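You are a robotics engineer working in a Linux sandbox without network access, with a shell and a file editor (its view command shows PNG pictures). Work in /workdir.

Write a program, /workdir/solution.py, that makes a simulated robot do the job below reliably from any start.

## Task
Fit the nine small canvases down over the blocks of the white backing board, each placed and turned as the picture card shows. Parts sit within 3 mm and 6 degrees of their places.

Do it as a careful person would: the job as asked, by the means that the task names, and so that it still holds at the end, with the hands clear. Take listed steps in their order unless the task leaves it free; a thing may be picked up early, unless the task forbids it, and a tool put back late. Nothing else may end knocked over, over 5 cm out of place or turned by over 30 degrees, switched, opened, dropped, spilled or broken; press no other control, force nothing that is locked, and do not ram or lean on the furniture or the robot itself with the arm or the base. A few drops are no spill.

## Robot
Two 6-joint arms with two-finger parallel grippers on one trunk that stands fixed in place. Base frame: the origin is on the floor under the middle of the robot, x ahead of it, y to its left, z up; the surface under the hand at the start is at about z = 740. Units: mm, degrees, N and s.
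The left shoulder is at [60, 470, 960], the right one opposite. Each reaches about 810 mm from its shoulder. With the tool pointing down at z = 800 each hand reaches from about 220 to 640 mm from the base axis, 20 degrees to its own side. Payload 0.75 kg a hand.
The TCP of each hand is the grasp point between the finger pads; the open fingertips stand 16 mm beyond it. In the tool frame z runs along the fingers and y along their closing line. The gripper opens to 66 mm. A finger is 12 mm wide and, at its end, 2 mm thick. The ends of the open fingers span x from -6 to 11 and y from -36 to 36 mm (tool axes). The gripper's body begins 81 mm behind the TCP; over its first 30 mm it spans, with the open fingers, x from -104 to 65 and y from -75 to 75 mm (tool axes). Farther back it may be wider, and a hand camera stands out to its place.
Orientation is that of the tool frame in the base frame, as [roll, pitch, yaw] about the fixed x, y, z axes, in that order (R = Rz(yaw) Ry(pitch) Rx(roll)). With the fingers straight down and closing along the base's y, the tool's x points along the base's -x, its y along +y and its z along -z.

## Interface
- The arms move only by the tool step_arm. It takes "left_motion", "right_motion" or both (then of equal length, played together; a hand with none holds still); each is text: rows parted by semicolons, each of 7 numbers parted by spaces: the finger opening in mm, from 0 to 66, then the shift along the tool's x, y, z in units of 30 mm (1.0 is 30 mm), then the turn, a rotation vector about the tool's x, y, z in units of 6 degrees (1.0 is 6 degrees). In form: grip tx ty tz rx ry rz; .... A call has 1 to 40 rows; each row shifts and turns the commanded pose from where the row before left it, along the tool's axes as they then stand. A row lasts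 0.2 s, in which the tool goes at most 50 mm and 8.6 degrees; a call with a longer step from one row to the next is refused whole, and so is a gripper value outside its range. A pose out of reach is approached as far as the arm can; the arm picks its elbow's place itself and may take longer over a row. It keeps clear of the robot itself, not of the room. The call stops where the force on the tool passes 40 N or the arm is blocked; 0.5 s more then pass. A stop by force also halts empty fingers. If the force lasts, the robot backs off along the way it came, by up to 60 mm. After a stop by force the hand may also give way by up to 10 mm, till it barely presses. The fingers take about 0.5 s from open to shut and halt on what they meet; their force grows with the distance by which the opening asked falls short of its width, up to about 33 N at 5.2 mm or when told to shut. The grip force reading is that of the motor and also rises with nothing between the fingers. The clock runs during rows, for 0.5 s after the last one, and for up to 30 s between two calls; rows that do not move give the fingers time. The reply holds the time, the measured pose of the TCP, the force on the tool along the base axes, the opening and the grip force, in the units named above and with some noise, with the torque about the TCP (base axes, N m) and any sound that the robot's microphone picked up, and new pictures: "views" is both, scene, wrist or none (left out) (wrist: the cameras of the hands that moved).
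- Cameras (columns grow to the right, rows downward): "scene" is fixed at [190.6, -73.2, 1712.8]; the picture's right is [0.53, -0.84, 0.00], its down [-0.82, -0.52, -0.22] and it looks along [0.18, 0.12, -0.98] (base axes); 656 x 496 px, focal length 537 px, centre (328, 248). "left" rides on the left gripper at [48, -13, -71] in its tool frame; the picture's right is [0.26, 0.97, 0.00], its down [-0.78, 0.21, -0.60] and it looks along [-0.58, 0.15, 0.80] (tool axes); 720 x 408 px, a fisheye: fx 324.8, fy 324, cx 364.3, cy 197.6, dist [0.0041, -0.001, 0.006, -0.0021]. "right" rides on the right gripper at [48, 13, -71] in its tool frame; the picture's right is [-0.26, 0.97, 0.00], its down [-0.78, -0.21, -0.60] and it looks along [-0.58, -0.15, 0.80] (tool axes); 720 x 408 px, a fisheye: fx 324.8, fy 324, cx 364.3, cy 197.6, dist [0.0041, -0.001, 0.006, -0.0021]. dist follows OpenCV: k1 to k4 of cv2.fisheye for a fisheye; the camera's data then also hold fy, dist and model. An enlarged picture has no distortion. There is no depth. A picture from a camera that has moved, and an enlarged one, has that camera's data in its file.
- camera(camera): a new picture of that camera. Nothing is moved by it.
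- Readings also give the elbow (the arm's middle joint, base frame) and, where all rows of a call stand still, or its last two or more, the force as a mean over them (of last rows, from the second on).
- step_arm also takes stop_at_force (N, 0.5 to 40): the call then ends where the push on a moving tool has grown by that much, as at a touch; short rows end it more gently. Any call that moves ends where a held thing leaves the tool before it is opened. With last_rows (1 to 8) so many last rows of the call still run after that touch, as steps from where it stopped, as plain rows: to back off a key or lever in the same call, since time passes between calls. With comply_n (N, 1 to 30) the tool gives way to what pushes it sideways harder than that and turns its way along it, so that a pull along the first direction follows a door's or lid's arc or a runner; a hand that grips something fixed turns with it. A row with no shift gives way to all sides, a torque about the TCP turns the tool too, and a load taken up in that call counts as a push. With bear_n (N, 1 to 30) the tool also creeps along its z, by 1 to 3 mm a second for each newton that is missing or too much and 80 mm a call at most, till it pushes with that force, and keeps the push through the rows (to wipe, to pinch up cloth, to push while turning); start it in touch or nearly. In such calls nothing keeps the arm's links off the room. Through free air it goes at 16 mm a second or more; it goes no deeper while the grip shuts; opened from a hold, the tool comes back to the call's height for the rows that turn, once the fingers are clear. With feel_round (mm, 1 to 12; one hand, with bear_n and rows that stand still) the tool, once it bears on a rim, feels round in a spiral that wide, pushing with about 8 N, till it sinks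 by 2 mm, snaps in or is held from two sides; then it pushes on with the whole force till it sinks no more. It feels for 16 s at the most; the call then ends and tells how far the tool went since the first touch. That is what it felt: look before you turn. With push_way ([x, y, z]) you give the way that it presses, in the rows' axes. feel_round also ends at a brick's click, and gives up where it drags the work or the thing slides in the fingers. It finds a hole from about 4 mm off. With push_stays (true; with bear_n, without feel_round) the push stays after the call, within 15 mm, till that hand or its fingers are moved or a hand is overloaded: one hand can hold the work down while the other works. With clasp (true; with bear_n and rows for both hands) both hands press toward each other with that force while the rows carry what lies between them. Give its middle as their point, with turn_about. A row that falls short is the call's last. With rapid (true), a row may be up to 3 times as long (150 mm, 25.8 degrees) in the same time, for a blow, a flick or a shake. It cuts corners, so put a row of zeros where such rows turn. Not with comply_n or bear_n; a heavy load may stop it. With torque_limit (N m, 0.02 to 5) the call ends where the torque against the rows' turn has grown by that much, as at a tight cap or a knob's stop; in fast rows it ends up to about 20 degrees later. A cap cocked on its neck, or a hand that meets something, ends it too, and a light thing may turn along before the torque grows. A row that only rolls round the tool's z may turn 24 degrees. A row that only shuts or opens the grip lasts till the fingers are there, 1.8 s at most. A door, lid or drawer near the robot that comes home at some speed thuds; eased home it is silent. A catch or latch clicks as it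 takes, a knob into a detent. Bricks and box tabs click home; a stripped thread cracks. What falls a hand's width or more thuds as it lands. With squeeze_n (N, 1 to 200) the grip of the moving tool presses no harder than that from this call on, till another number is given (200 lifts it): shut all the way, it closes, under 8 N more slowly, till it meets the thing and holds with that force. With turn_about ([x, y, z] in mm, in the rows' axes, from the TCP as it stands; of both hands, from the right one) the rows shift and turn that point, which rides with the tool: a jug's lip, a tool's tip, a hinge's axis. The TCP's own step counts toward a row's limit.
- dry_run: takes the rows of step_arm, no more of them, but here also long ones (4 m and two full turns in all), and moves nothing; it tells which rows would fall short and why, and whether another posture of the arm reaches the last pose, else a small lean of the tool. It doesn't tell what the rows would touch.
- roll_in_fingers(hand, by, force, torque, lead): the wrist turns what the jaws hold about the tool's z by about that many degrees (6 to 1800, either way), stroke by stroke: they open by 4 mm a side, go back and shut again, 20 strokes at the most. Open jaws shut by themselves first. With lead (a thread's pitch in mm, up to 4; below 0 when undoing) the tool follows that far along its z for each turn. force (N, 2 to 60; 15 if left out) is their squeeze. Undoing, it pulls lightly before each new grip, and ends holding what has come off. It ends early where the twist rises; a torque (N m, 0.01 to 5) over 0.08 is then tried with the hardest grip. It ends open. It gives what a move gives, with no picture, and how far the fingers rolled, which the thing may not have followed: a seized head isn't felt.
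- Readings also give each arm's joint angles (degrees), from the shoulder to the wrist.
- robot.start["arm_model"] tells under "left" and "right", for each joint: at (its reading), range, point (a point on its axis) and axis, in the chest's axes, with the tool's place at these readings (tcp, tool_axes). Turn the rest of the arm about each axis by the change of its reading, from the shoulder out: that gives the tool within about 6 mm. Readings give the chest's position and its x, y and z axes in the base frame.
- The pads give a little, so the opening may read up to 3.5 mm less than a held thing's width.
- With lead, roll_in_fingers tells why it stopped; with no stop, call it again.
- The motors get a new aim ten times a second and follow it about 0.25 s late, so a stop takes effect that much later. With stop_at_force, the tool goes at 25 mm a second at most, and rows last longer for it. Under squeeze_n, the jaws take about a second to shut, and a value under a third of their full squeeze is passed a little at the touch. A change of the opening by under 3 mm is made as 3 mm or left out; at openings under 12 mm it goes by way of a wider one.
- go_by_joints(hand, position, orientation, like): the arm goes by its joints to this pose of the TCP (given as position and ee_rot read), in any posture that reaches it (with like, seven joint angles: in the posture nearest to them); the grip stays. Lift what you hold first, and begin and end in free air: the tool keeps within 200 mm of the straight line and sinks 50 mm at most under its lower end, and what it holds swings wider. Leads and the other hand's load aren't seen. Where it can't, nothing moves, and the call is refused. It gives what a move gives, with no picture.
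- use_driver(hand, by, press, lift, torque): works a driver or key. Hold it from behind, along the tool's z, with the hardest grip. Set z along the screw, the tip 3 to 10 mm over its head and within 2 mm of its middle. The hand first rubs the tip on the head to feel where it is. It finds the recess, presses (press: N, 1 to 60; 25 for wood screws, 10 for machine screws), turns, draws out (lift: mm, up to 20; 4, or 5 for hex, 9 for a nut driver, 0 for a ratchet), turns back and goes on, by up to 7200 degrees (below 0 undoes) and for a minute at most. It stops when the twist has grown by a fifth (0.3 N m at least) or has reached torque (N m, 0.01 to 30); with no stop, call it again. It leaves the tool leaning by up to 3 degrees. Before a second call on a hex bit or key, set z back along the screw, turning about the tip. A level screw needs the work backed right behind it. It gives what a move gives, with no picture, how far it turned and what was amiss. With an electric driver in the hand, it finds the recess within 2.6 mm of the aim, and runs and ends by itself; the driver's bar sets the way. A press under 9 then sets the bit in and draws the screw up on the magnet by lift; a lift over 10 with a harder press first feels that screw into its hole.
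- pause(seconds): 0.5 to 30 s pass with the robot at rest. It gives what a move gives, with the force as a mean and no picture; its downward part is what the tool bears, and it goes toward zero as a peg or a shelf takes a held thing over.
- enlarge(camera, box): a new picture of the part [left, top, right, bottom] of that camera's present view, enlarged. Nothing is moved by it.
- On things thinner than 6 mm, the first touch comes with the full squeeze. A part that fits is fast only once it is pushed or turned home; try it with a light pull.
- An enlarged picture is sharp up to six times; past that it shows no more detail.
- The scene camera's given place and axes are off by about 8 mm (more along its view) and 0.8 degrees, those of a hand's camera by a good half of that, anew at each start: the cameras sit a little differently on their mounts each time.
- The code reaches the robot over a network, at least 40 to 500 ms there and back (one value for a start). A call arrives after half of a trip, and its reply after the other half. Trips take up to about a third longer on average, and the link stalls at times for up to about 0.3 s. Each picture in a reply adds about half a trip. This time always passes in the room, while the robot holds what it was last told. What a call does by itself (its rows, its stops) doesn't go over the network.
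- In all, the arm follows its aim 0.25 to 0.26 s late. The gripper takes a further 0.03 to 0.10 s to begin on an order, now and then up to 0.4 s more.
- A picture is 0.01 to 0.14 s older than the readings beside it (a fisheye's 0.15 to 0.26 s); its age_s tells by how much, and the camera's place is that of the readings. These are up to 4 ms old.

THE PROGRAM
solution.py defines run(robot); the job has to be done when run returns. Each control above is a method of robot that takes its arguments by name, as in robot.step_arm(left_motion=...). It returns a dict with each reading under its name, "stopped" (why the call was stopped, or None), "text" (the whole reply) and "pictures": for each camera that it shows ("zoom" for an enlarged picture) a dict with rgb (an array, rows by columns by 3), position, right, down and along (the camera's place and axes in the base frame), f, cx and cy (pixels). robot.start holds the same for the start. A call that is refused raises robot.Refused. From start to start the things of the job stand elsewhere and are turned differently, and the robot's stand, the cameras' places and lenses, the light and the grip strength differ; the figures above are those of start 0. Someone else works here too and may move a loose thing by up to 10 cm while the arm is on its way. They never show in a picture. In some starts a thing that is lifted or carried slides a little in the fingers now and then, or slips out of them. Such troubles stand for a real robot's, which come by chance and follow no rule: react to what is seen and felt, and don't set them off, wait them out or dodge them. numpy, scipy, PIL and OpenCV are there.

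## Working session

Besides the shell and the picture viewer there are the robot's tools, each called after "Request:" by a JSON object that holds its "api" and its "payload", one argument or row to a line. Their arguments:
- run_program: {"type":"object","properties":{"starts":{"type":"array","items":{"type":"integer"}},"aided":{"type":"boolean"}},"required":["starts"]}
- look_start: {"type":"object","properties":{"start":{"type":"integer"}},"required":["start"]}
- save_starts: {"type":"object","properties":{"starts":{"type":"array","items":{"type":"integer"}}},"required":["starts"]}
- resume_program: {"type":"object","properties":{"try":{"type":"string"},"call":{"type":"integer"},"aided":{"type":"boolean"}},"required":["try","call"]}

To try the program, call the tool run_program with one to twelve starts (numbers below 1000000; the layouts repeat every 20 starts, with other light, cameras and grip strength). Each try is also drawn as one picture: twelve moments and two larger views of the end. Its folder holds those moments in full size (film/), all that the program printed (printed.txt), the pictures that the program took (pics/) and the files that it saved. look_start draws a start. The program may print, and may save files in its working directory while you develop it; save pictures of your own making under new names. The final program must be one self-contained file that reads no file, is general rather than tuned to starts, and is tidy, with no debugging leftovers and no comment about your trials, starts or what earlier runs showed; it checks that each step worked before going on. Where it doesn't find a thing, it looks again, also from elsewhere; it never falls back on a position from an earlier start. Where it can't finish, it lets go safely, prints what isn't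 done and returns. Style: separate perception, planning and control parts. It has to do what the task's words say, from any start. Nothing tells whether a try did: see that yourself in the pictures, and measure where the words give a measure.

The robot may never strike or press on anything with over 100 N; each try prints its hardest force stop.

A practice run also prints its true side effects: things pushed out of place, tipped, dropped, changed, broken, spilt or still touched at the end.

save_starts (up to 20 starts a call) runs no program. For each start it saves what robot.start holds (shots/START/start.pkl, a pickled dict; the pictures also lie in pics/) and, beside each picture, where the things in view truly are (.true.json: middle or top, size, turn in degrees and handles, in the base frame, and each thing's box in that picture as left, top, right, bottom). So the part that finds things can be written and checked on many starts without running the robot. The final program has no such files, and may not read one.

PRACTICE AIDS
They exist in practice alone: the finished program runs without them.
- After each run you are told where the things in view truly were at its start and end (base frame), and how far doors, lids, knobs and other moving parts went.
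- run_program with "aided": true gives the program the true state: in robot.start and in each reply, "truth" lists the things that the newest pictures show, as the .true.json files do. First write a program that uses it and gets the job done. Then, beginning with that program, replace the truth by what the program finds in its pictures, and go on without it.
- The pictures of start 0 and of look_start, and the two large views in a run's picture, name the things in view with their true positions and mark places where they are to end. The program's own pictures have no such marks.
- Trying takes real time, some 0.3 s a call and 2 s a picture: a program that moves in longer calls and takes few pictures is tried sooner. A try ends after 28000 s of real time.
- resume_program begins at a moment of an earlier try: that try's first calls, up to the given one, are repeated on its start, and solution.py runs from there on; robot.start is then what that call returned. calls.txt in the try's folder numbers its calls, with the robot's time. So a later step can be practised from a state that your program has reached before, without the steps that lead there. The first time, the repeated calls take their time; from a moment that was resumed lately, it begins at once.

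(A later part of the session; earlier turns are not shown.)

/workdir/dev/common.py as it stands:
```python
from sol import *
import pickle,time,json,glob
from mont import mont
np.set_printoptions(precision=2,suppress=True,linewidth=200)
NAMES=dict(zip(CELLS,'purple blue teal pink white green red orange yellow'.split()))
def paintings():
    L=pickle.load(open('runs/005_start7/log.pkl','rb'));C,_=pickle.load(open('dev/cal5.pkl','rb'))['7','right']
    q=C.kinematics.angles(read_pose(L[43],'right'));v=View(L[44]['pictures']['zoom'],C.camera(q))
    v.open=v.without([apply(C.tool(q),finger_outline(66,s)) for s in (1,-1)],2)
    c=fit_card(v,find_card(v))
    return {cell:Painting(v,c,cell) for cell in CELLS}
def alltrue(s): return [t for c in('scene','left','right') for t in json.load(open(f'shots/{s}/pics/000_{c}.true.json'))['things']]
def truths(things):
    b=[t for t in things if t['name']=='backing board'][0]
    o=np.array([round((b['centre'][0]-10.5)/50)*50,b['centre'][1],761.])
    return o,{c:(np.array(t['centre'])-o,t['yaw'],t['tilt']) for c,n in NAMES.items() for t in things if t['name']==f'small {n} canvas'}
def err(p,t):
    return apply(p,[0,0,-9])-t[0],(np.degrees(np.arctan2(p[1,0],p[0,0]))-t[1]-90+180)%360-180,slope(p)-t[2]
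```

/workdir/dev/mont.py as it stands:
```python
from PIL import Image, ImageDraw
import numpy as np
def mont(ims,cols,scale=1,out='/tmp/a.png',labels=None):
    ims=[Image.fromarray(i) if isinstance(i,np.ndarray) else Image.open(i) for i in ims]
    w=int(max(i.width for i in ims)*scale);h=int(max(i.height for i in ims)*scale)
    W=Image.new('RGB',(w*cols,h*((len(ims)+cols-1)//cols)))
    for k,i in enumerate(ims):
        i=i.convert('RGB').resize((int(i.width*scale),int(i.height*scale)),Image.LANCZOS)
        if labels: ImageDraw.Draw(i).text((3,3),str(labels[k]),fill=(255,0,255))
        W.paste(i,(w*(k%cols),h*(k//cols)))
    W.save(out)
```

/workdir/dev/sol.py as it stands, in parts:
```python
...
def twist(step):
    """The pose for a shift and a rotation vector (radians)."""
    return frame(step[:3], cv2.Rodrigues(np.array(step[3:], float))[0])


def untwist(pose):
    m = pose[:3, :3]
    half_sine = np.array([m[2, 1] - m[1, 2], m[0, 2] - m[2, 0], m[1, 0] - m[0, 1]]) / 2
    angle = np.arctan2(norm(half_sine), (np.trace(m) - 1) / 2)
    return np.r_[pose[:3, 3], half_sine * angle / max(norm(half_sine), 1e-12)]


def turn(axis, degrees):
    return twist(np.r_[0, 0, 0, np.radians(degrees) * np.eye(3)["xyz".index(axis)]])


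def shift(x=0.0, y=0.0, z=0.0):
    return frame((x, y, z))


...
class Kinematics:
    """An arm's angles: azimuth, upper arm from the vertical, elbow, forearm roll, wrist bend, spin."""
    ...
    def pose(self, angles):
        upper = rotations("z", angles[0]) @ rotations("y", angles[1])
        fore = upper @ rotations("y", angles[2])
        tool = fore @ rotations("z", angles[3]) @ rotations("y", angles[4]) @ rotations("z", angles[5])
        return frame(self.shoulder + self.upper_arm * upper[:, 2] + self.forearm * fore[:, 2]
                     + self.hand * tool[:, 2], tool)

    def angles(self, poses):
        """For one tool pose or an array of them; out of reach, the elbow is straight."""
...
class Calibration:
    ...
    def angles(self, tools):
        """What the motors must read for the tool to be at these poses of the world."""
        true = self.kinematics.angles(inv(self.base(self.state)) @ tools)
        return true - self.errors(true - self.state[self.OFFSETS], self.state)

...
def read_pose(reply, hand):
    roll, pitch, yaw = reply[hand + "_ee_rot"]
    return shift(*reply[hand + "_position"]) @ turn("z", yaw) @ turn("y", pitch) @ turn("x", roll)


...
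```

```bash
cd /workdir; cat > dev/joints.py <<'E'
from common import *
def track(run,h):
    S,C=pickle.load(open(f'runs/{run}/calls.pkl','rb'));K=Kinematics(S,h);cmd=None;out=[]
    for i,(name,kw,r) in enumerate(C):
        if name=='go_by_joints' and kw['hand']==h:
            a,b,c=kw['orientation'];cmd=shift(*kw['position'])@turn('z',c)@turn('y',b)@turn('x',a)
        elif name=='step_arm' and h+'_motion' in kw:
            for row in kw[h+'_motion'].split(';'):
                v=np.array(row.split(),float);cmd=cmd@twist(np.r_[v[1:4]*30,np.radians(v[4:]*6)])
        else: continue
        out.append((i+1,K.angles(cmd),K.angles(read_pose(r,h)),r))
    return out
if __name__=='__main__':
    import sys
    T=track(sys.argv[1],sys.argv[2]);a,b=map(int,sys.argv[3:5])
    for (i0,c0,q0,_),(i,c,q,r) in zip(T,T[1:]):
        if a<=i<=b: print(i,' | '.join('%5.2f %5.2f'%(q[j]-q0[j],c[j]-q[j]) for j in range(5)))
E
echo "call  dq,lead for j1..j5"; python3 dev/joints.py 010_start0 left 36 128
```

```text
call  dq,lead for j1..j5
36  0.42  0.21 |  1.75 -0.26 |  0.41 -0.09 | -0.16 -0.15 | -2.51 -0.51
37 -0.08 -0.26 | -0.01 -2.72 |  0.17 -0.19 | -0.10 -0.20 | -0.36 -0.34
38 -0.26 -0.09 | -0.16 -2.73 | -0.12 -0.39 |  0.26 -0.12 |  0.08 -0.06
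39  0.06  0.34 |  0.45  0.25 |  0.26 -0.23 | -0.11 -0.22 | -0.93 -0.62
40  0.11  0.24 | -0.97 -2.49 | -0.04 -1.06 | -0.15 -0.18 |  0.88  0.68
41 -0.09 -0.10 |  0.27 -0.25 |  0.44 -0.33 |  0.26 -0.18 | -0.53 -0.02
42 -0.04  0.12 |  0.74 -0.08 |  0.11 -0.73 | -0.19 -0.48 | -0.99  0.02
43 -0.01  0.34 | -0.94 -2.67 | -0.79 -0.50 |  0.06 -0.42 |  2.30 -0.14
44 -0.08 -0.11 |  0.10 -0.21 |  0.50 -0.24 | -0.19 -0.17 | -1.03 -0.09
45 -0.02  0.13 | -0.03 -1.38 |  0.08 -0.58 |  0.17 -0.08 | -0.05  0.15
46  0.04  0.07 |  0.62  0.18 |  0.14 -0.29 | -0.12 -0.22 | -0.83 -0.33
47 -0.01  0.11 | -0.95 -2.47 | -0.29 -0.70 |  0.39 -0.36 |  1.24  0.28
48  0.03  0.07 |  0.59 -0.20 | -0.35 -0.72 | -0.18 -0.60 | -0.10  0.19
49 -0.02 -0.14 |  0.62  0.16 | -0.04 -0.06 | -0.02 -0.39 | -0.72 -0.55
50  0.01  0.10 |  0.00  0.70 |  0.09 -0.03 | -0.01 -0.40 | -0.23 -0.95
51  0.03  0.08 | -0.85 -2.51 |  0.04 -0.85 | -0.14 -0.27 |  1.23  0.29
53  0.54  0.35 | -0.33 -2.56 |  1.08 -0.14 | -1.19 -0.38 | -1.80 -0.44
54  0.09  0.02 | -0.02 -2.58 |  0.09 -0.16 |  0.16 -0.18 | -0.35 -0.28
55 -0.08 -0.09 |  0.35  0.39 |  0.18 -0.18 |  0.06 -0.39 | -0.88 -0.55
56  0.03  0.08 | -0.49 -2.68 | -0.24 -0.78 | -0.15 -0.19 |  1.31  0.16
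57 -0.01  0.12 | -0.19 -2.70 |  0.54  0.07 |  0.06 -0.12 | -0.57 -0.46
58  0.03  0.08 |  0.69  0.02 |  0.56 -0.16 | -0.35  0.04 | -1.59 -0.13
59 -0.12 -0.04 | -1.33 -2.32 | -0.05 -1.12 |  0.39 -0.22 |  1.10  0.80
60 -0.23 -0.04 |  0.66 -0.29 | -0.64 -0.63 | -0.01 -0.29 |  0.72  0.05
61  0.01  0.14 | -0.07 -2.48 |  0.59 -0.26 | -0.21 -0.09 | -0.65 -0.14
62  0.02  0.13 | -0.02 -1.34 |  0.04 -1.04 |  0.05  0.08 | -0.06  0.53
63  0.01  0.14 | -0.02 -1.34 | -0.12 -1.08 |  0.01  0.20 |  0.14  0.58
64 -0.01  0.16 |  0.69  0.06 | -0.13 -0.47 |  0.43 -0.17 | -0.95 -0.29
65  0.00  0.14 | -0.83 -2.52 | -0.37 -0.72 | -0.45 -0.19 |  1.77  0.12
66  0.01  0.13 |  0.48 -0.21 | -0.43 -0.76 |  0.21  0.13 | -0.53 -0.03
67  0.04  0.11 |  0.03 -1.40 |  0.12 -0.21 | -0.08 -0.02 |  0.06  0.42
68  0.12  0.03 |  0.54  0.23 |  0.11 -0.19 | -0.09 -0.01 | -0.61 -0.52
69 -0.06 -0.10 |  0.05  0.74 | -0.03 -0.08 |  0.25  0.00 | -0.08 -1.08
70 -0.06 -0.05 | -0.62 -2.67 | -0.16 -0.77 |  0.05 -0.15 |  1.20  0.26
72  0.49  0.34 | -0.17 -2.58 |  0.40 -0.08 | -0.44 -0.56 | -0.88 -0.37
73  0.03  0.11 |  0.35  0.42 |  0.34 -0.17 | -0.13 -0.53 | -1.05 -0.65
74  0.03  0.11 | -0.35 -2.78 | -0.57 -0.51 | -0.02 -0.15 |  1.43 -0.07
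75  0.00 -0.13 | -0.41 -2.76 |  1.05  0.12 | -0.04 -0.13 | -0.78 -0.58
76 -0.01 -0.16 | -0.02 -2.77 |  0.02  0.26 |  0.00 -0.17 |  0.00 -0.77
77 -0.02 -0.16 |  0.22  0.50 |  0.63 -0.05 | -0.08 -0.09 | -1.26 -0.86
78 -0.29  0.11 |  1.18 -0.12 | -0.05 -0.67 |  0.22 -0.39 | -1.36 -0.14
79  0.23  0.35 | -1.94 -2.47 | -0.22 -0.81 | -0.21 -0.40 |  2.58  0.07
80 -0.40 -0.10 |  0.25  0.02 |  0.04 -0.91 |  0.04 -0.20 | -1.08  0.16
81 -0.03  0.15 |  0.24 -0.07 | -0.11 -0.91 |  0.03 -0.19 |  0.57  0.30
82  0.29  0.11 |  0.88  0.04 |  0.30 -0.05 | -0.18  0.02 | -1.38  0.04
83 -0.22 -0.11 | -1.08 -2.59 | -0.56 -0.75 |  0.51 -0.26 |  2.03  0.05
84 -0.03  0.15 |  0.84 -0.21 | -0.65 -0.92 | -0.34 -0.46 | -0.20  0.06
85  0.01  0.11 |  0.29  0.40 |  0.12  0.11 | -0.05 -0.22 | -1.12 -0.21
86  0.01  0.11 | -0.02  0.98 |  0.06 -0.41 | -0.16 -0.11 | -0.21 -0.64
87  0.03  0.09 | -0.64 -2.58 | -0.26 -0.95 |  0.17 -0.09 |  1.54  0.41
89  1.41  0.11 | -1.09 -2.40 |  3.09 -0.45 | -2.57 -0.17 | -3.98  0.07
90 -0.24 -0.10 |  0.17 -0.17 | -0.77 -0.77 |  0.59 -0.36 |  0.59  0.17
91  0.02  0.03 |  0.03 -1.34 |  0.17 -0.09 | -0.35 -0.23 | -0.05 -0.23
92 -0.02  0.07 |  0.23  0.56 |  0.33 -0.29 | -0.21 -0.04 | -1.05 -0.41
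93  0.02  0.03 | -0.20 -2.76 | -0.70 -0.52 | -0.08  0.11 |  1.37  0.10
94  0.03  0.03 | -0.72 -2.64 |  1.43  0.10 |  0.38 -0.12 | -0.65 -0.54
95  0.03  0.02 |  0.27  0.56 |  0.49 -0.09 | -0.19 -0.18 | -1.12 -0.81
96 -0.04 -0.11 |  0.34  0.80 |  0.05 -0.35 | -0.50  0.34 | -0.91 -0.55
97 -0.07  0.12 | -0.94 -2.55 | -0.28 -0.75 |  0.54  0.00 |  1.93  0.18
98 -0.26 -0.31 |  0.37 -0.23 |  0.04 -0.38 | -0.03  0.11 | -0.41 -0.27
99 -0.33 -0.11 | -0.17 -2.48 |  0.04 -0.84 |  0.38 -0.18 | -0.03  0.33
100  0.21  0.09 |  0.56  0.35 |  0.08 -0.45 | -0.37 -0.12 | -1.13 -0.22
101 -0.06 -0.18 | -0.76 -2.44 | -0.11 -0.93 |  0.24 -0.18 |  1.51  0.32
102 -0.01  0.03 |  0.85 -0.09 | -1.44 -0.79 |  0.17 -0.37 |  0.79 -0.10
103  0.02 -0.00 |  0.16 -0.18 |  0.12 -0.02 | -0.08 -0.42 | -0.23 -0.49
104 -0.01  0.02 | -0.05 -1.28 |  0.10 -0.51 | -0.07 -0.45 | -0.30 -0.29
105 -0.00  0.02 |  0.03 -1.36 | -0.09 -0.88 |  0.01 -0.28 |  0.05  0.14
106  0.02 -0.01 |  0.31  0.51 |  0.25 -0.15 | -0.25 -0.30 | -1.00 -0.45
107 -0.05 -0.16 |  0.18  0.90 |  0.04 -0.47 | -0.13 -0.14 | -0.44 -0.65
108  0.02 -0.00 | -0.96 -2.26 | -0.40 -0.85 |  0.37 -0.29 |  1.78  0.12
110  1.84  0.20 | -1.58 -2.25 |  4.86 -0.31 | -4.94 -0.58 | -5.89 -0.16
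111  0.03 -0.01 |  0.01 -1.23 | -0.29 -0.88 | -0.53 -0.14 |  0.33 -0.03
112 -0.01  0.02 | -0.05 -1.17 | -0.01 -0.51 |  0.49 -0.31 | -0.24 -0.14
113 -0.00  0.02 |  0.03 -0.12 |  0.02 -0.55 | -0.39 -0.02 | -0.21  0.13
114  0.01  0.01 | -0.08 -1.12 |  0.10 -0.62 |  0.49 -0.49 |  0.22  0.11
115 -0.02  0.03 |  0.59  0.44 | -0.07 -0.46 | -0.15 -0.29 | -1.02 -0.27
116  0.01  0.01 | -0.46 -2.51 | -0.13 -0.84 |  0.00 -0.26 |  1.21  0.24
117 -0.02 -0.31 | -0.07 -2.51 |  0.22 -0.03 | -0.04 -0.22 | -0.29 -0.15
118 -0.13 -0.27 | -0.18 -2.39 |  0.32 -0.26 | -0.13 -0.13 | -0.04  0.05
119 -0.02 -0.01 |  0.96  0.04 | -0.14 -0.38 | -0.15 -0.12 | -1.18 -0.11
120 -0.02 -0.00 | -1.00 -2.53 | -0.24 -0.68 |  0.31 -0.48 |  1.56  0.14
121 -0.30 -0.06 |  0.29 -0.02 | -0.05 -1.04 | -0.05 -0.22 | -0.24  0.24
122  0.38  0.03 |  0.18 -0.12 | -0.37 -0.85 | -0.18 -0.09 |  0.21  0.12
123 -0.23 -0.09 | -0.02 -2.53 | -0.07 -0.05 |  0.51 -0.68 |  0.12 -0.13
124  0.07  0.07 |  0.83  0.09 |  0.42 -0.23 | -0.22 -0.37 | -1.26 -0.24
125  0.06 -0.06 | -1.22 -2.39 | -0.40 -0.80 |  0.14 -0.49 |  1.44  0.08
126  0.13  0.06 |  0.35  0.14 | -0.07 -1.09 | -0.31 -0.01 | -0.21  0.18
127 -0.07  0.05 |  1.35 -0.01 | -0.08 -0.97 | -0.05 -0.27 | -0.93 -0.30
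128  0.03 -0.05 | -1.41 -2.37 | -0.03 -1.11 | -0.20 -0.22 |  0.88  0.54
```

```bash
cd /workdir; cat > dev/t16.py <<'E'
from joints import *
np.set_printoptions(precision=3)
for h in('left','right'):
    T=track('009_start0',h);S,C=pickle.load(open('runs/009_start0/calls.pkl','rb'));K=Kinematics(S,h)
    q=np.array([t[2] for t in T]);J=np.array([t[3][h+'_joint angles'] for t in T])[:,[0,1,3,4,5,6]]
    sg=np.sign([np.polyfit(J[:,j],q[:,j],1)[0] for j in range(6)]);d=q-J*sg
    print(h,sg,'off',d.mean(0),'sd',d.std(0))
    qj=J*sg+d.mean(0)
    e=np.array([untwist(inv(K.pose(a))@read_pose(t[3],h)) for a,t in zip(qj,T)]);print(' pose-vs-joints mean',e.mean(0)*[1,1,1,57,57,57],'sd',e.std(0)*[1,1,1,57,57,57])
    el=np.array([t[3][h+'_elbow'] for t in T]);v=el-K.shoulder
    print(' elbow len',norm(v,axis=1).std(),norm(v,axis=1).mean(),K.upper_arm,'az',(np.degrees(np.arctan2(v[:,1],v[:,0]))-qj[:,0])[qj[:,1]>20].std(),'lift',(np.degrees(np.arccos(v[:,2]/norm(v,axis=1)))-qj[:,1])[qj[:,1]>20].std())
# idle arm noise
R=[r for n,k,r in C[43:150] if 'right_position' in r]
for k in('right_position','right_ee_rot','right_joint angles','right_elbow'):
    a=np.array([r[k] for r in R]);a=np.unwrap(a,period=360,axis=0);print(k,np.diff(a,axis=0).std(0)/2**.5)
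print(S['arm_model']['left'])
print(C[5][2]['pictures'])
E
python3 dev/t16.py
```

```text
left [-1.  1.  1. -1.  1. -1.] off [ -0.001  11.213 -11.196   0.026  -0.014  -0.05 ] sd [0.033 0.056 0.088 0.074 0.08  0.08 ]
 pose-vs-joints mean [-0.081  0.031  0.031 -0.003 -0.041  0.002] sd [0.233 0.312 0.31  0.051 0.049 0.054]
 elbow len 0.33141755785701726 305.79541891693566 305.8413477605668 az 0.08279379676086236 lift 0.07048748460621242
right [1. 1. 1. 1. 1. 1.] off [  0.024  11.268 -11.309  -0.023   0.062   0.076] sd [0.033 0.059 0.104 0.072 0.093 0.059]
 pose-vs-joints mean [-0.044  0.032  0.042 -0.004 -0.048 -0.   ] sd [0.251 0.303 0.276 0.062 0.054 0.049]
 elbow len 0.30049689428908094 305.9600035291991 305.84069382605065 az 0.06519787470895441 lift 0.06149152474272042
right_position [0.03  0.028 0.024]
right_ee_rot [0.011 0.015 0.007]
right_joint angles [0.007 0.016 0.    0.    0.007 0.007 0.007]
right_elbow [0.125 0.018 0.068]
{'at': [21.42, 2.74, 0.0, 97.3, -0.03, 80.47, 21.32], 'range': [[-175.0, 175.0], [-104.0, 70.0], [0.0, 0.0], [2.0, 178.0], [-175.0, 175.0], [-105.0, 126.0], [-175.0, 175.0]], 'point': [[60.0, 470.0, -48.1], [60.0, 470.0, 0.0], [60.0, 470.0, 0.0], [128.7, 443.0, 296.8], [312.1, 371.1, 261.9], [403.7, 335.1, 244.5], [402.9, 335.5, 139.8]], 'axis': [[0.0, 0.0, -1.0], [0.3653, 0.9309, 0.0], [0.0, 0.0, 0.0], [0.3653, 0.9309, 0.0], [-0.9166, 0.3597, 0.1744], [0.3654, 0.9309, 0.0005], [0.0081, -0.0038, 1.0]], 'slides': [False, False, False, False, False, False, False], 'tcp': [402.2, 335.9, 44.8], 'tool_axes': [[-1.0, 0.001, 0.0073], [0.001, 1.0, 0.0038], [-0.0073, 0.0038, -1.0]]}
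{'left': {'position': array([372.7,  92.7, 993.2]), 'right': array([ 0.551,  0.833, -0.058]), 'down': array([ 0.804, -0.511,  0.304]), 'along': array([ 0.223, -0.214, -0.951]), 'f': 324.8, 'cx': 364.3, 'cy': 197.6, 'fy': 324.0, 'dist': array([ 0.004, -0.001,  0.006, -0.002]), 'model': 'fisheye', 'age_s': 0.162}}
```

```bash
cd /workdir && cat build.sh && wc -l src/*.py dev/*.py && cat src/a_head.py src/b_see.py
```

```text
#!/bin/sh
cd /workdir
cat src/a_head.py src/b_see.py src/c_model.py src/d_plan.py src/e_control.py src/f_job.py > dev/sol.py
if [ "$1" = final ]; then cp dev/sol.py solution.py; else cat dev/sol.py dev/tail.py > solution.py; fi
python3 -c "import ast;ast.parse(open('solution.py').read())"
   117 src/a_head.py
   448 src/b_see.py
   138 src/c_model.py
   273 src/d_plan.py
   135 src/e_control.py
   317 src/f_job.py
    31 dev/base.py
    14 dev/cam.py
    18 dev/common.py
    95 dev/fit0.py
    17 dev/joints.py
    28 dev/kin.py
    49 dev/layouts.py
    11 dev/mont.py
  1428 dev/sol.py
    31 dev/t1.py
    21 dev/t10.py
    28 dev/t11.py
    21 dev/t12.py
    16 dev/t13.py
     7 dev/t14.py
     8 dev/t15.py
    17 dev/t16.py
    30 dev/t2.py
    22 dev/t3.py
     9 dev/t4.py
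    16 dev/t5.py
    30 dev/t6.py
    14 dev/t7.py
    34 dev/t8.py
    13 dev/t9.py
    70 dev/tail.py
  3506 total
"""Fits nine small canvases over the blocks of a backing board, as a picture card shows.

Parts: geometry, perception, arm model, planning, control, and the job itself.
Poses are 4x4 matrices, lengths are in mm. The world frame lies in the middle of the
backing board's white face, with x toward its ring and z up. A canvas's frame lies in the
middle of its painted face, with x toward the top of the picture.
"""
import itertools
from dataclasses import dataclass

import cv2
import numpy as np
from numpy.linalg import inv, norm

# The things of the job.
TABLE_IN_BASE = 740.0
TABLE_Z, MAT_Z = -21.0, -9.0
MAT_HALF = np.array([160.0, 300.0])
BOARD_HALF, PITCH = 108.0, 68.0
BLOCK_HALF, BLOCK_HEIGHT, BLOCK_BEVEL = 16.5, 11.0, 2.1
CANVAS_HALF, CANVAS_HEIGHT = 25.0, 18.0
CARD_SCALE = 1.14                   # of the printed picture, against the canvases
CELLS = list(itertools.product((1, 0, -1), repeat=2))
SQUARE = np.array([[1, 1], [-1, 1], [-1, -1], [1, -1]], float)

# The gripper.
FINGERTIP = np.array([2.5, 0.0, 16.0])
WIDE_OPEN, RELEASE, SQUEEZE = 66.0, 60.0, 41.0


class Trouble(Exception):
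    """A step did not work; the job looks again and goes on."""


# ------------------------------------------------------------------------ geometry

def frame(position=(0, 0, 0), rotation=None):
    pose = np.eye(4)
    pose[:3, 3] = position
    if rotation is not None:
        pose[:3, :3] = rotation
    return pose


def twist(step):
    """The pose for a shift and a rotation vector (radians)."""
    return frame(step[:3], cv2.Rodrigues(np.array(step[3:], float))[0])


def untwist(pose):
    m = pose[:3, :3]
    half_sine = np.array([m[2, 1] - m[1, 2], m[0, 2] - m[2, 0], m[1, 0] - m[0, 1]]) / 2
    angle = np.arctan2(norm(half_sine), (np.trace(m) - 1) / 2)
    return np.r_[pose[:3, 3], half_sine * angle / max(norm(half_sine), 1e-12)]


def turn(axis, degrees):
    return twist(np.r_[0, 0, 0, np.radians(degrees) * np.eye(3)["xyz".index(axis)]])


def shift(x=0.0, y=0.0, z=0.0):
    return frame((x, y, z))


def apply(pose, points):
    return np.asarray(points, float) @ pose[:3, :3].T + pose[:3, 3]


def unit(vectors):
    return vectors / np.maximum(norm(vectors, axis=-1, keepdims=True), 1e-12)


def squared_up(matrix):
    u, _, vt = np.linalg.svd(matrix)
    return u @ vt


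def difference(a, b):
    """Distance (mm) and angle (degrees) between two poses."""
    step = untwist(inv(a) @ b)
    return norm(step[:3]), np.degrees(norm(step[3:]))


def slope(pose):
    """Angle of a pose's z axis from straight up, in degrees."""
    return np.degrees(np.arccos(np.clip(pose[2, 2], -1, 1)))


def plane_grid(xs, ys, z=0.0):
    x, y = np.meshgrid(xs, ys, indexing="ij")
    return np.stack([x, y, np.full_like(x, z)], -1)


def box_outline(low, high, count=4):
    """Points along the twelve edges of a box."""
    steps = np.array(list(itertools.product(range(count), repeat=3)))
    on_edge = np.isin(steps, (0, count - 1)).sum(1) >= 2
    return np.add(low, steps[on_edge] / (count - 1) * np.subtract(high, low))


def finger_outline(opening, side):
    """Points along the edges of one tapering finger, in the tool frame."""
    heights = np.array([16, 11, 6, 0, -10, -22, -34, -45, -62, -81], float)
    knots = [-81, -62, -45, 16]
    profile = [np.interp(heights, knots, values) for values in
               ([-24, -30, -24, -4], [25, 29, 32, 9], [6, 6, 5, 0], [25, 27, 25, 2.5])]
    return np.array([[x, side * (opening / 2 + y), z] for z, x0, x1, y0, y1 in zip(heights, *profile)
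                     for x in (x0, (x0 + x1) / 2, x1) for y in (y0, y1)])


def seat(cell):
    """The pose of a canvas that is fitted over the block of this cell."""
    return shift(cell[0] * PITCH, cell[1] * PITCH, CANVAS_HEIGHT)


CANVAS_OUTLINE = box_outline([-CANVAS_HALF, -CANVAS_HALF, -CANVAS_HEIGHT], [CANVAS_HALF, CANVAS_HALF, 0], 7)
FINGERS_DOWN = turn("y", 180)


# ---------------------------------------------------------------------- perception

def blur(image, sigma):
    return cv2.GaussianBlur(image, (0, 0), sigma)


def blur_inside(image, weight, sigma):
    """Blurs a colour image without letting in what the weight leaves out."""
    return blur(image * weight[..., None], sigma) / (blur(weight, sigma)[..., None] + 1e-4)


def camera_pose(picture):
    axes = np.stack([picture["right"], picture["down"], picture["along"]], 1)
    return frame(picture["position"], squared_up(axes))


class View:
    """A picture, its lens, the camera's pose in the world, and the parts that the hand hides."""

    def __init__(self, picture, pose):
        self.rgb = np.asarray(picture["rgb"], np.float32)
        self.pose = pose
        self.focal = np.array([picture["f"], picture.get("fy", picture["f"])], float)
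        self.centre = np.array([picture["cx"], picture["cy"]], float)
        self.fisheye = np.array(picture["dist"], float) if picture.get("model") == "fisheye" else None
        self.size = np.array(self.rgb.shape[1::-1])
        self.open = np.ones(self.rgb.shape[:2], np.float32)
        if self.fisheye is not None:
            self.open[norm(plane_grid(np.arange(self.size[1]), np.arange(self.size[0]))[..., 1::-1]
                           - self.centre, axis=-1) > 1.07 * self.focal[0]] = 0

    def pixels(self, local):
        """Where points of the camera's own frame appear."""
        if self.fisheye is None:
            scale = 1 / np.maximum(local[..., 2], 1e-3)
        else:
            radius = np.hypot(local[..., 0], local[..., 1]) + 1e-9
            angle = np.arctan2(radius, local[..., 2])
            scale = angle * np.polyval(np.r_[self.fisheye[::-1], 1], angle ** 2) / radius
        return np.clip(local[..., :2] * scale[..., None] * self.focal + self.centre, -2e4, 2e4)

    def project(self, points):
        return self.pixels(apply(inv(self.pose), points))

    def straighten(self, pixels):
        """Pixels as points on the plane one unit before the camera."""
        flat = (np.asarray(pixels, float) - self.centre) / self.focal
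        if self.fisheye is None:
            return flat
        return cv2.fisheye.undistortPoints(flat[None], np.eye(3), self.fisheye)[0]

    def sample(self, image, pixels):
        return cv2.remap(image, pixels.astype(np.float32), None, cv2.INTER_LINEAR)

    def patch(self, pose, grid):
        """The colours at a grid of points given in some frame, and which of them can be seen."""
        pixels = self.pixels(apply(inv(self.pose) @ pose, grid))
        return self.sample(self.rgb, pixels), self.sample(self.open, pixels) > 0.99

    def without(self, bodies, margin):
        """The open part of the picture, less the outlines of convex bodies."""
        covered = np.zeros(self.open.shape, np.uint8)
        for points in bodies:
            local = apply(inv(self.pose), points)
            local = local[local[:, 2] > -0.3 * norm(local, axis=1)]
            if len(local) > 2:
                hull = cv2.convexHull(np.round(self.pixels(local)).astype(np.int32))
                cv2.fillConvexPoly(covered, hull, 1)
        return self.open * (1 - cv2.dilate(covered, np.ones((2 * margin + 1,) * 2, np.uint8)))

    def box_round(self, points):
        pixels = self.project(points)
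        low, high = np.maximum(pixels.min(0), 0), np.minimum(pixels.max(0), self.size)
        return [int(v) for v in (*low, *high)] if min(high - low) > 20 else None


def is_white(rgb):
    return (rgb.min(-1) > 0.76 * rgb.max(-1)) & (rgb.min(-1) > 55)


def is_wood(rgb):
    return (rgb[..., 0] > 1.28 * rgb[..., 2]) & (rgb[..., 0] > 45)


def is_mat(rgb):
    return (rgb[..., 2] > 1.12 * rgb[..., 0]) & (rgb[..., 2] > 55)


def is_paint(rgb):
    return rgb.min(-1) < 235


def border_points(corners, spacing):
    """Points and directions along edges; seen from the camera, white lies to their right."""
    points, directions = [], []
    for start, end in corners:
        count = int(norm(end - start) / spacing)
        for k in range(1, count):
            points.append(start + (end - start) * k / count)
            directions.append(unit(end - start))
    return np.reshape(points, (-1, 3)), np.reshape(directions, (-1, 3))


def ring_edges(corners):
    return list(zip(corners, np.roll(corners, -1, 0)))


def block_silhouette(cell, eye):
    """The edges of a bevelled block that stand against the board."""
    levels = ((BLOCK_HALF, 0), (BLOCK_HALF, BLOCK_HEIGHT - BLOCK_BEVEL), (BLOCK_HALF - BLOCK_BEVEL, BLOCK_HEIGHT))
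    corners = np.array([[*(half * c + PITCH * np.array(cell)), z] for half, z in levels for c in SQUARE])
    faces = [[8, 9, 10, 11]] + [[k + i, k + (i + 1) % 4, k + 4 + (i + 1) % 4, k + 4 + i]
                                for k in (0, 4) for i in range(4)]
    edges = set()
    for face in faces:
        a, b, c = corners[face[:3]]
        if np.cross(b - a, c - b) @ (eye - a) > 0:
            edges.update(zip(face, face[1:] + face[:1]))
    return [(corners[i], corners[j]) for i, j in sorted(edges) if (j, i) not in edges]


def find_edges(view, usable, pose, points, directions, inside_test, reach):
    """Searches across each expected edge for the step up to white."""
    to_camera = inv(pose)
    at = view.pixels(apply(to_camera, points))
    along = unit(view.pixels(apply(to_camera, points + 0.1 * directions)) - at)
    across = along[:, ::-1] * [-1, 1]
    steps = np.arange(-reach - 3, reach + 3.01, 0.5)
    lines = at[:, None] + across[:, None] * steps[:, None]
    colours = sum(view.sample(view.rgb, lines + k * along[:, None]) for k in (-1, 0, 1)) / 3
    colours = cv2.GaussianBlur(colours, (7, 1), 1.4)
    seen = view.sample(usable, lines) > 0.99
    level = colours.min(-1)
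    rise = level[:, 7:-5] - level[:, 5:-7]
    plausible = (is_white(colours[:, 12:]) & inside_test(colours[:, :-12]) & seen[:, 12:] & seen[:, :-12]
                 & (level[:, 12:] > 1.12 * level[:, :-12]))
    best = (rise * plausible).argmax(1).clip(1, rise.shape[1] - 2)
    rows = np.arange(len(points))
    before, peak, after = (rise[rows, best + k] for k in (-1, 0, 1))
    found = plausible[rows, best] & (peak >= before) & (peak >= after) & (peak > 5)
    offset = steps[6:-6][best] + 0.25 * (before - after) / np.minimum(before - 2 * peak + after, -1e-6)
    return points[found], (at + across * offset[:, None])[found], across[found]


@dataclass
class EdgeFit:
    pose: np.ndarray            # of the camera, in the frame of the edges
    information: np.ndarray     # about a twist of that pose
    matched: np.ndarray         # the points whose edge was found where the pose puts it


def fit_edges(view, usable, guess, spread, edge_sets, reaches):
    """Moves the camera from a guess (give or take the spread) till known edges meet the picture's."""
    pose, prior = guess, inv(spread)
    nudges = np.diag([1e-2] * 3 + [1e-4] * 3)
    for reach in reaches:
        found = [find_edges(view, usable, pose, *edges, reach) for edges in edge_sets(pose[:3, 3]) if len(edges[0])]
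        points, pixels, across = (np.concatenate(part) for part in zip(*found))
        if len(points) < 25:
            return None

        def misses(camera):
            return ((view.pixels(apply(inv(camera), points)) - pixels) * across).sum(1)

        for _ in range(5):
            miss = misses(pose)
            jacobian = np.stack([(misses(pose @ twist(n)) - miss) / n.sum() for n in nudges], 1)
            weight = 1 / (1 + (miss / max(0.5, 1.5 * np.median(abs(miss)))) ** 2)
            information = jacobian.T @ (jacobian * weight[:, None])
            pull = jacobian.T @ (weight * miss) + prior @ untwist(inv(guess) @ pose)
            pose = pose @ twist(-np.linalg.solve(information + prior, pull))
    return EdgeFit(pose, information, points[abs(misses(pose)) < 1.0])


def pose_spread(mm, degrees):
    return np.diag([mm ** 2] * 3 + [np.radians(degrees) ** 2] * 3)


def fit_board(view, canvases, spread, reaches):
    """The camera's pose from the edges of the bare blocks and of the board."""
    usable = view.without([apply(pose, CANVAS_OUTLINE) for pose in canvases], 3)
    rim = border_points(ring_edges(np.c_[SQUARE[::-1] * (BOARD_HALF - 0.25), np.zeros(4)]), 4.0)

    def edge_sets(eye):
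        blocks = border_points([edge for cell in CELLS for edge in block_silhouette(cell, eye)], 2.5)
        return (*blocks, is_wood), (*rim, is_mat)

    return fit_edges(view, usable, view.pose, spread, edge_sets, reaches)


def find_board(view, centre, radius, turns):
    """Looks for nine blocks on white near a place; gives the board's pose in the view's world, or None."""
    step, half = 3.0, 120.0
    offsets = np.arange(-half, half + 1, step)
    place = abs(plane_grid(offsets, offsets)[..., :2])
    on_board = place.max(-1) < BOARD_HALF
    on_block = (abs(place - PITCH * np.round(place / PITCH).clip(0, 1)).max(-1) < BLOCK_HALF + 1) & on_board
    want_wood = np.float32(on_block / on_block.sum() - ~on_block / (~on_block).sum())
    want_white = np.float32((on_board & ~on_block) / (on_board & ~on_block).sum()
                            - 0.3 * ~on_board / (~on_board).sum() - 0.7 * on_block / on_block.sum())
    span = np.arange(-radius - half, radius + half + 1, step)
    best_score, best = 0.5, None
    for angle in turns:
        pose = centre @ turn("z", angle)
        colours, seen = view.patch(pose, plane_grid(span, span, BLOCK_HEIGHT / 2))
        score = (cv2.matchTemplate(np.float32(is_wood(colours) & seen), want_wood, cv2.TM_CCORR)
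                 + cv2.matchTemplate(np.float32(is_white(colours) & seen), want_white, cv2.TM_CCORR))
        i, j = np.unravel_index(score.argmax(), score.shape)
        if score[i, j] > best_score:
            best_score, best = score[i, j], pose @ shift(i * step - radius, j * step - radius)
    return best


def ring_turn(view):
    """By how many degrees the world must be turned for its x to point at the board's brass ring."""
    grid = plane_grid(np.arange(BOARD_HALF + 2, BOARD_HALF + 22), np.arange(-12.0, 13), -4.0)
    shares = {}
    for angle in (0, 90, 180, 270):
        colours, seen = view.patch(turn("z", angle), grid)
        brass = seen & is_wood(colours) & (colours[..., 1] > 1.25 * colours[..., 2])
        hole = brass[8:13, 10:15].mean()
        shares[angle] = brass.mean() * (hole < 0.7) * (max(brass[:, 0].mean(), brass[:, -1].mean()) < 0.6)
    angle = max(shares, key=shares.get)
    return angle if shares[angle] > 0.12 else None


def painted_squares(view):
    """Middles and areas of the squarish patches of colour that stand on white."""
    level = blur(view.rgb, 0.8).min(-1)
    paint = np.uint8(level < 0.78 * view.open * cv2.dilate(blur(level, 1.5), np.ones((41, 41), np.uint8)))
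    paint = cv2.morphologyEx(paint, cv2.MORPH_CLOSE, np.ones((3, 3), np.uint8))
    paint = cv2.morphologyEx(paint, cv2.MORPH_OPEN, np.ones((3, 3), np.uint8))
    paint = cv2.morphologyEx(paint, cv2.MORPH_CLOSE, np.ones((5, 5), np.uint8))
    contours, links = cv2.findContours(paint, cv2.RETR_CCOMP, cv2.CHAIN_APPROX_SIMPLE)
    squares = []
    for contour, link in zip(contours, links[0] if contours else []):
        hull = cv2.convexHull(contour)
        moments, sides = cv2.moments(hull), cv2.minAreaRect(hull)[1]
        area = moments["m00"]
        if link[3] < 0 and 250 < area < 15000 and area > 0.65 * np.prod(sides) and max(sides) < 2.2 * min(sides):
            squares.append((moments["m10"] / area, moments["m01"] / area, area))
    return np.reshape(squares, (-1, 3))


def find_card(view):
    """The pose of the card's picture (x up the picture, z out of it), or None."""
    squares = painted_squares(view)
    if len(squares) < 7:
        return None
    flat = view.straighten(squares[:, :2])
    layout = np.array(CELLS, float)
    best_miss, best = 0.08, None
    for corner in range(len(squares)):
        alike = np.flatnonzero(abs(np.log(squares[:, 2] / squares[corner, 2])) < 0.9)
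        near = alike[np.argsort(norm(flat[alike] - flat[corner], axis=1))[1:4]]
        for (up, left), way in itertools.product(itertools.permutations(near, 2), (1, -1)):
            axes = way * (flat[[up, left]] - flat[corner])
            if np.linalg.det(axes) > -0.6 * np.prod(norm(axes, axis=1)):
                continue
            gaps = norm((flat[corner] + (layout + way) @ axes)[:, None] - flat[alike], axis=2)
            hit = gaps.min(1) < 0.45 * norm(axes, axis=1).min()
            table = hit.reshape(3, 3)
            if min(*table.sum(0), *table.sum(1)) < 2 or hit.sum() < 7:
                continue
            points = np.c_[layout[hit] * PITCH * CARD_SCALE, np.zeros(hit.sum())]
            seen_at = flat[alike[gaps.argmin(1)[hit]]]
            _, rotation, position = cv2.solvePnP(points, seen_at, np.eye(3), None, flags=cv2.SOLVEPNP_SQPNP)
            local = twist(np.r_[position.ravel(), rotation.ravel()])
            fitted = apply(local, points)
            miss = abs(fitted[:, :2] / fitted[:, 2:] - seen_at).max() / norm(axes, axis=1).min()
            pose = view.pose @ local
            if miss < best_miss and pose[2, 0] > 0.5 and abs(pose[2, 1]) < 0.25:
                best_miss, best = miss, pose
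    return best


def fit_card(view, card):
    """Sharpens the card's pose on the edges of its nine squares; None unless all are in full view."""
    middles = np.array(CELLS) * PITCH * CARD_SCALE
    edges = border_points([edge for middle in middles for edge in
                           ring_edges(np.c_[middle + SQUARE * CANVAS_HALF * CARD_SCALE, np.zeros(4)])], 3.0)
    scale = view.focal[0] / norm(card[:3, 3] - view.pose[:3, 3])
    fit = fit_edges(view, view.open, inv(card) @ view.pose, pose_spread(100, 15),
                    lambda eye: [(*edges, is_paint)], [round(max(mm * scale, 2)) for mm in (7, 4, 2, 1)])
    if fit is None:
        return None
    per_square = (abs(fit.matched[:, None, :2] - middles).max(-1) < PITCH * CARD_SCALE / 2).sum(0)
    return view.pose @ inv(fit.pose) if per_square.min() > 0.55 * len(edges[0]) / 9 else None


class Painting:
    """One canvas's face as the card shows it, and the means to find it in a picture."""

    STEP = 0.75
    OFFSETS = np.arange(-31, 32) * STEP
    GRID = plane_grid(OFFSETS, OFFSETS)
    COARSE = 2.0
    COARSEST_PIXEL = 2.5

    def __init__(self, view, card, cell):
        place = card @ shift(*(np.array(cell) * PITCH * CARD_SCALE))
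        fine = np.arange(-99, 100) * self.STEP / 3
        sharp, seen = view.patch(place, plane_grid(fine, fine) * CARD_SCALE)
        paper = view.patch(place, plane_grid(np.array([-0.47, 0.47]) * PITCH, fine) * CARD_SCALE)[0]
        self.whole = seen.all()
        self.sharp = sharp * (230 / np.median(paper, axis=(0, 1)))
        self.face = blur(self.sharp, 1.3)[6:-6:3, 6:-6:3]
        self.coarse = cv2.resize(self.sharp[3:-3, 3:-3], (24, 24), interpolation=cv2.INTER_AREA)

    def look(self, view, pose, least_share=0.45):
        """The face at this pose, its visible part, and the picture's blur on it; None if it shows poorly."""
        eye = apply(inv(pose), view.pose[:3, 3])
        pixel = norm(eye) ** 2 / max(eye[2], 1e-3) / view.focal[0]
        if pixel > self.COARSEST_PIXEL:
            return None
        colours, seen = view.patch(pose, self.GRID)
        return (colours, np.float32(seen), 0.55 * pixel / self.STEP) if seen.mean() >= least_share else None

    def patterns(self, sight, sigma, widest):
        """What is left of the seen and the known face without noise and lighting."""
        colours, weight, softness = sight
        sigma = max(sigma, softness)
        levels = (np.sqrt(blur_inside(colours, weight, sigma) + 4),
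                  np.sqrt(blur_inside(self.face, weight, np.hypot(sigma, softness)) + 4))
        return [(level - blur_inside(level, weight, max(widest, 2 * sigma))) * weight[..., None] for level in levels]

    def match(self, view, pose):
        """How well the fine pattern at this pose agrees with the card's, up to 1; 0 for other colours."""
        sight = self.look(view, pose)
        if sight is None:
            return 0.0
        hues = [blur_inside(hue_map(face), sight[1], 3) * sight[1][..., None] for face in (sight[0], self.face)]
        evened = [p / np.sqrt(blur((p ** 2).mean(-1), 5) + 0.01)[..., None] for p in self.patterns(sight, 0.8, 0)]
        return likeness(*evened) if likeness(*hues) > 0.85 else 0.0

    def fit(self, view, guess, spread, sigmas=(4, 2, 0.8)):
        """Moves the canvas from a guess till its face meets the picture; gives the pose and the match."""
        pose, prior = guess, inv(spread)
        points = self.GRID.reshape(-1, 3)
        for sigma in sigmas:
            for _ in range(8):
                sight = self.look(view, pose)
                if sight is None:
                    return guess, 0.0
                found, wanted = self.patterns(sight, sigma, max(3 * sigma, 4))
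                found *= norm(wanted) / (norm(found) + 1e-6)
                slopes = np.stack(np.gradient((found + wanted) / 2, self.STEP, axis=(0, 1)), -1).reshape(-1, 3, 2)
                rays = points - apply(inv(pose), view.pose[:3, 3])
                by_shift = np.dstack([slopes, -(slopes @ (rays[:, :2] / rays[:, 2:])[..., None])])
                jacobian = np.dstack([by_shift, np.cross(points[:, None], by_shift)]).reshape(-1, 6)
                miss = (found - wanted).reshape(-1, 3)
                size = (miss ** 2).mean(1)
                inner = cv2.erode(sight[1], np.ones((3, 3), np.uint8)).ravel()
                noise = max((size * inner).sum() / (inner.sum() + 1), 1e-3)
                trust = np.repeat(inner / (1 + size / (3 * noise)), 3) / (40 * max(sigma, 1.5) ** 2 * noise)
                pull = jacobian.T @ (trust * miss.ravel()) + prior @ untwist(inv(guess) @ pose)
                step = -np.linalg.solve(jacobian.T @ (jacobian * trust[:, None]) + prior, pull)
                pose = pose @ twist(step)
                if norm(step * [1, 1, 0.5, 15, 15, 25]) < 0.04 * sigma:
                    break
        return pose, self.match(view, pose)

    def guesses(self, view, place, radius, leans):
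        """Likely poses near a place, over all turns and the given leans, the best first."""
        count = round(radius / self.COARSE)
        offsets = (np.arange(2 * (24 + 2 * count)) - (23.5 + 2 * count)) * self.COARSE / 2
        grid, wanted = plane_grid(offsets, offsets), blur(self.coarse, 0.8)
        scored = []
        for lean, angle in itertools.product(leans, range(0, 360, 12)):
            pose = shift(*place) @ lean @ turn("z", angle)
            colours = cv2.resize(view.patch(pose, grid)[0], None, fx=0.5, fy=0.5, interpolation=cv2.INTER_AREA)
            score = cv2.matchTemplate(blur(colours, 0.6), wanted, cv2.TM_CCOEFF_NORMED)
            i, j = np.unravel_index(score.argmax(), score.shape)
            scored.append((score[i, j], pose @ shift((i - count) * self.COARSE, (j - count) * self.COARSE)))
        chosen = []
        for _, pose in sorted(scored, key=lambda item: -item[0]):
            if len(chosen) < 4 and all(difference(pose, other)[1] > 20 for other in chosen):
                chosen.append(pose)
        return chosen

    def search(self, view, place, radius):
        """The pose of the canvas near a place, however it is turned or leans, and the agreement."""
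        leaning = [turn("z", a) @ turn("y", 22) for a in range(0, 360, 60)]
        best = None, 0.0
        for leans in ([np.eye(4)], leaning):
            for guess in self.guesses(view, place, radius, leans):
                best = max(best, self.fit(view, guess, pose_spread(6, 12)), key=lambda item: item[1])
                if best[1] > SURE_MATCH:
                    return best
        return best

    def likely_places(self, hues, step):
        """Rows and columns of a map of hues where this canvas's colours lie, the best first."""
        size = round(2 * CANVAS_HALF / step) | 1
        own = cv2.resize(hue_map(self.sharp), (size, size), interpolation=cv2.INTER_AREA)
        disc = np.float32(norm(plane_grid(*[np.arange(size) - size // 2] * 2), axis=-1) <= size // 2)[..., None]
        energy = cv2.matchTemplate((hues ** 2).sum(-1), disc, cv2.TM_CCORR)
        cost = np.inf
        for angle in range(0, 360, 30):
            turned = disc * cv2.warpAffine(own, cv2.getRotationMatrix2D((size // 2,) * 2, angle, 1), (size, size))
            agreement = cv2.matchTemplate(hues, turned, cv2.TM_CCORR)
            cost = np.minimum(cost, 1 - 2 * agreement / (energy + (turned ** 2).sum()))
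        peaks = np.argwhere((cost == cv2.erode(cost, np.ones((size, size), np.uint8))) & (cost < 0.45))
        return peaks[np.argsort(cost[tuple(peaks.T)])[:3]] + size // 2


SURE_MATCH, FAIR_MATCH = 0.8, 0.7


def likeness(a, b):
    return float((a * b).sum() / (norm(a) * norm(b) + 1e-9))


def hue_map(rgb):
    """The colours without their brightness; grey and black give zero."""
    mean = rgb.mean(-1, keepdims=True)
    return np.float32((rgb - mean) / (mean + 25))


def find_canvases(view, paintings):
    """The poses of those canvases that the picture shows anywhere round the board."""
    step = 4.0
    xs, ys = np.arange(-260, 261, step), np.arange(-460, 461, step)
    top = MAT_Z + CANVAS_HEIGHT
    colours, seen = view.patch(np.eye(4), plane_grid(xs, ys, top))
    white = seen & is_white(colours) & (colours.max(-1) < 250)
    if white.sum() > 200:
        cast = np.median(colours[white], axis=0)
        colours = colours * (cast.mean() / cast)
    hues = hue_map(colours) * seen[..., None]
    found = {}
    for cell, painting in paintings.items():
        best = FAIR_MATCH
        for i, j in painting.likely_places(hues, step):
            if painting.look(view, shift(xs[i], ys[j], top)) is None:
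                continue
            pose, match = painting.search(view, (xs[i], ys[j], top), 18)
            if match > best and could_rest(pose):
                best, found[cell] = match, pose
            if best > SURE_MATCH:
                break
    return found


def could_rest(pose):
    return slope(pose) < 45 and TABLE_Z < pose[2, 3] < 4 * CANVAS_HEIGHT
```

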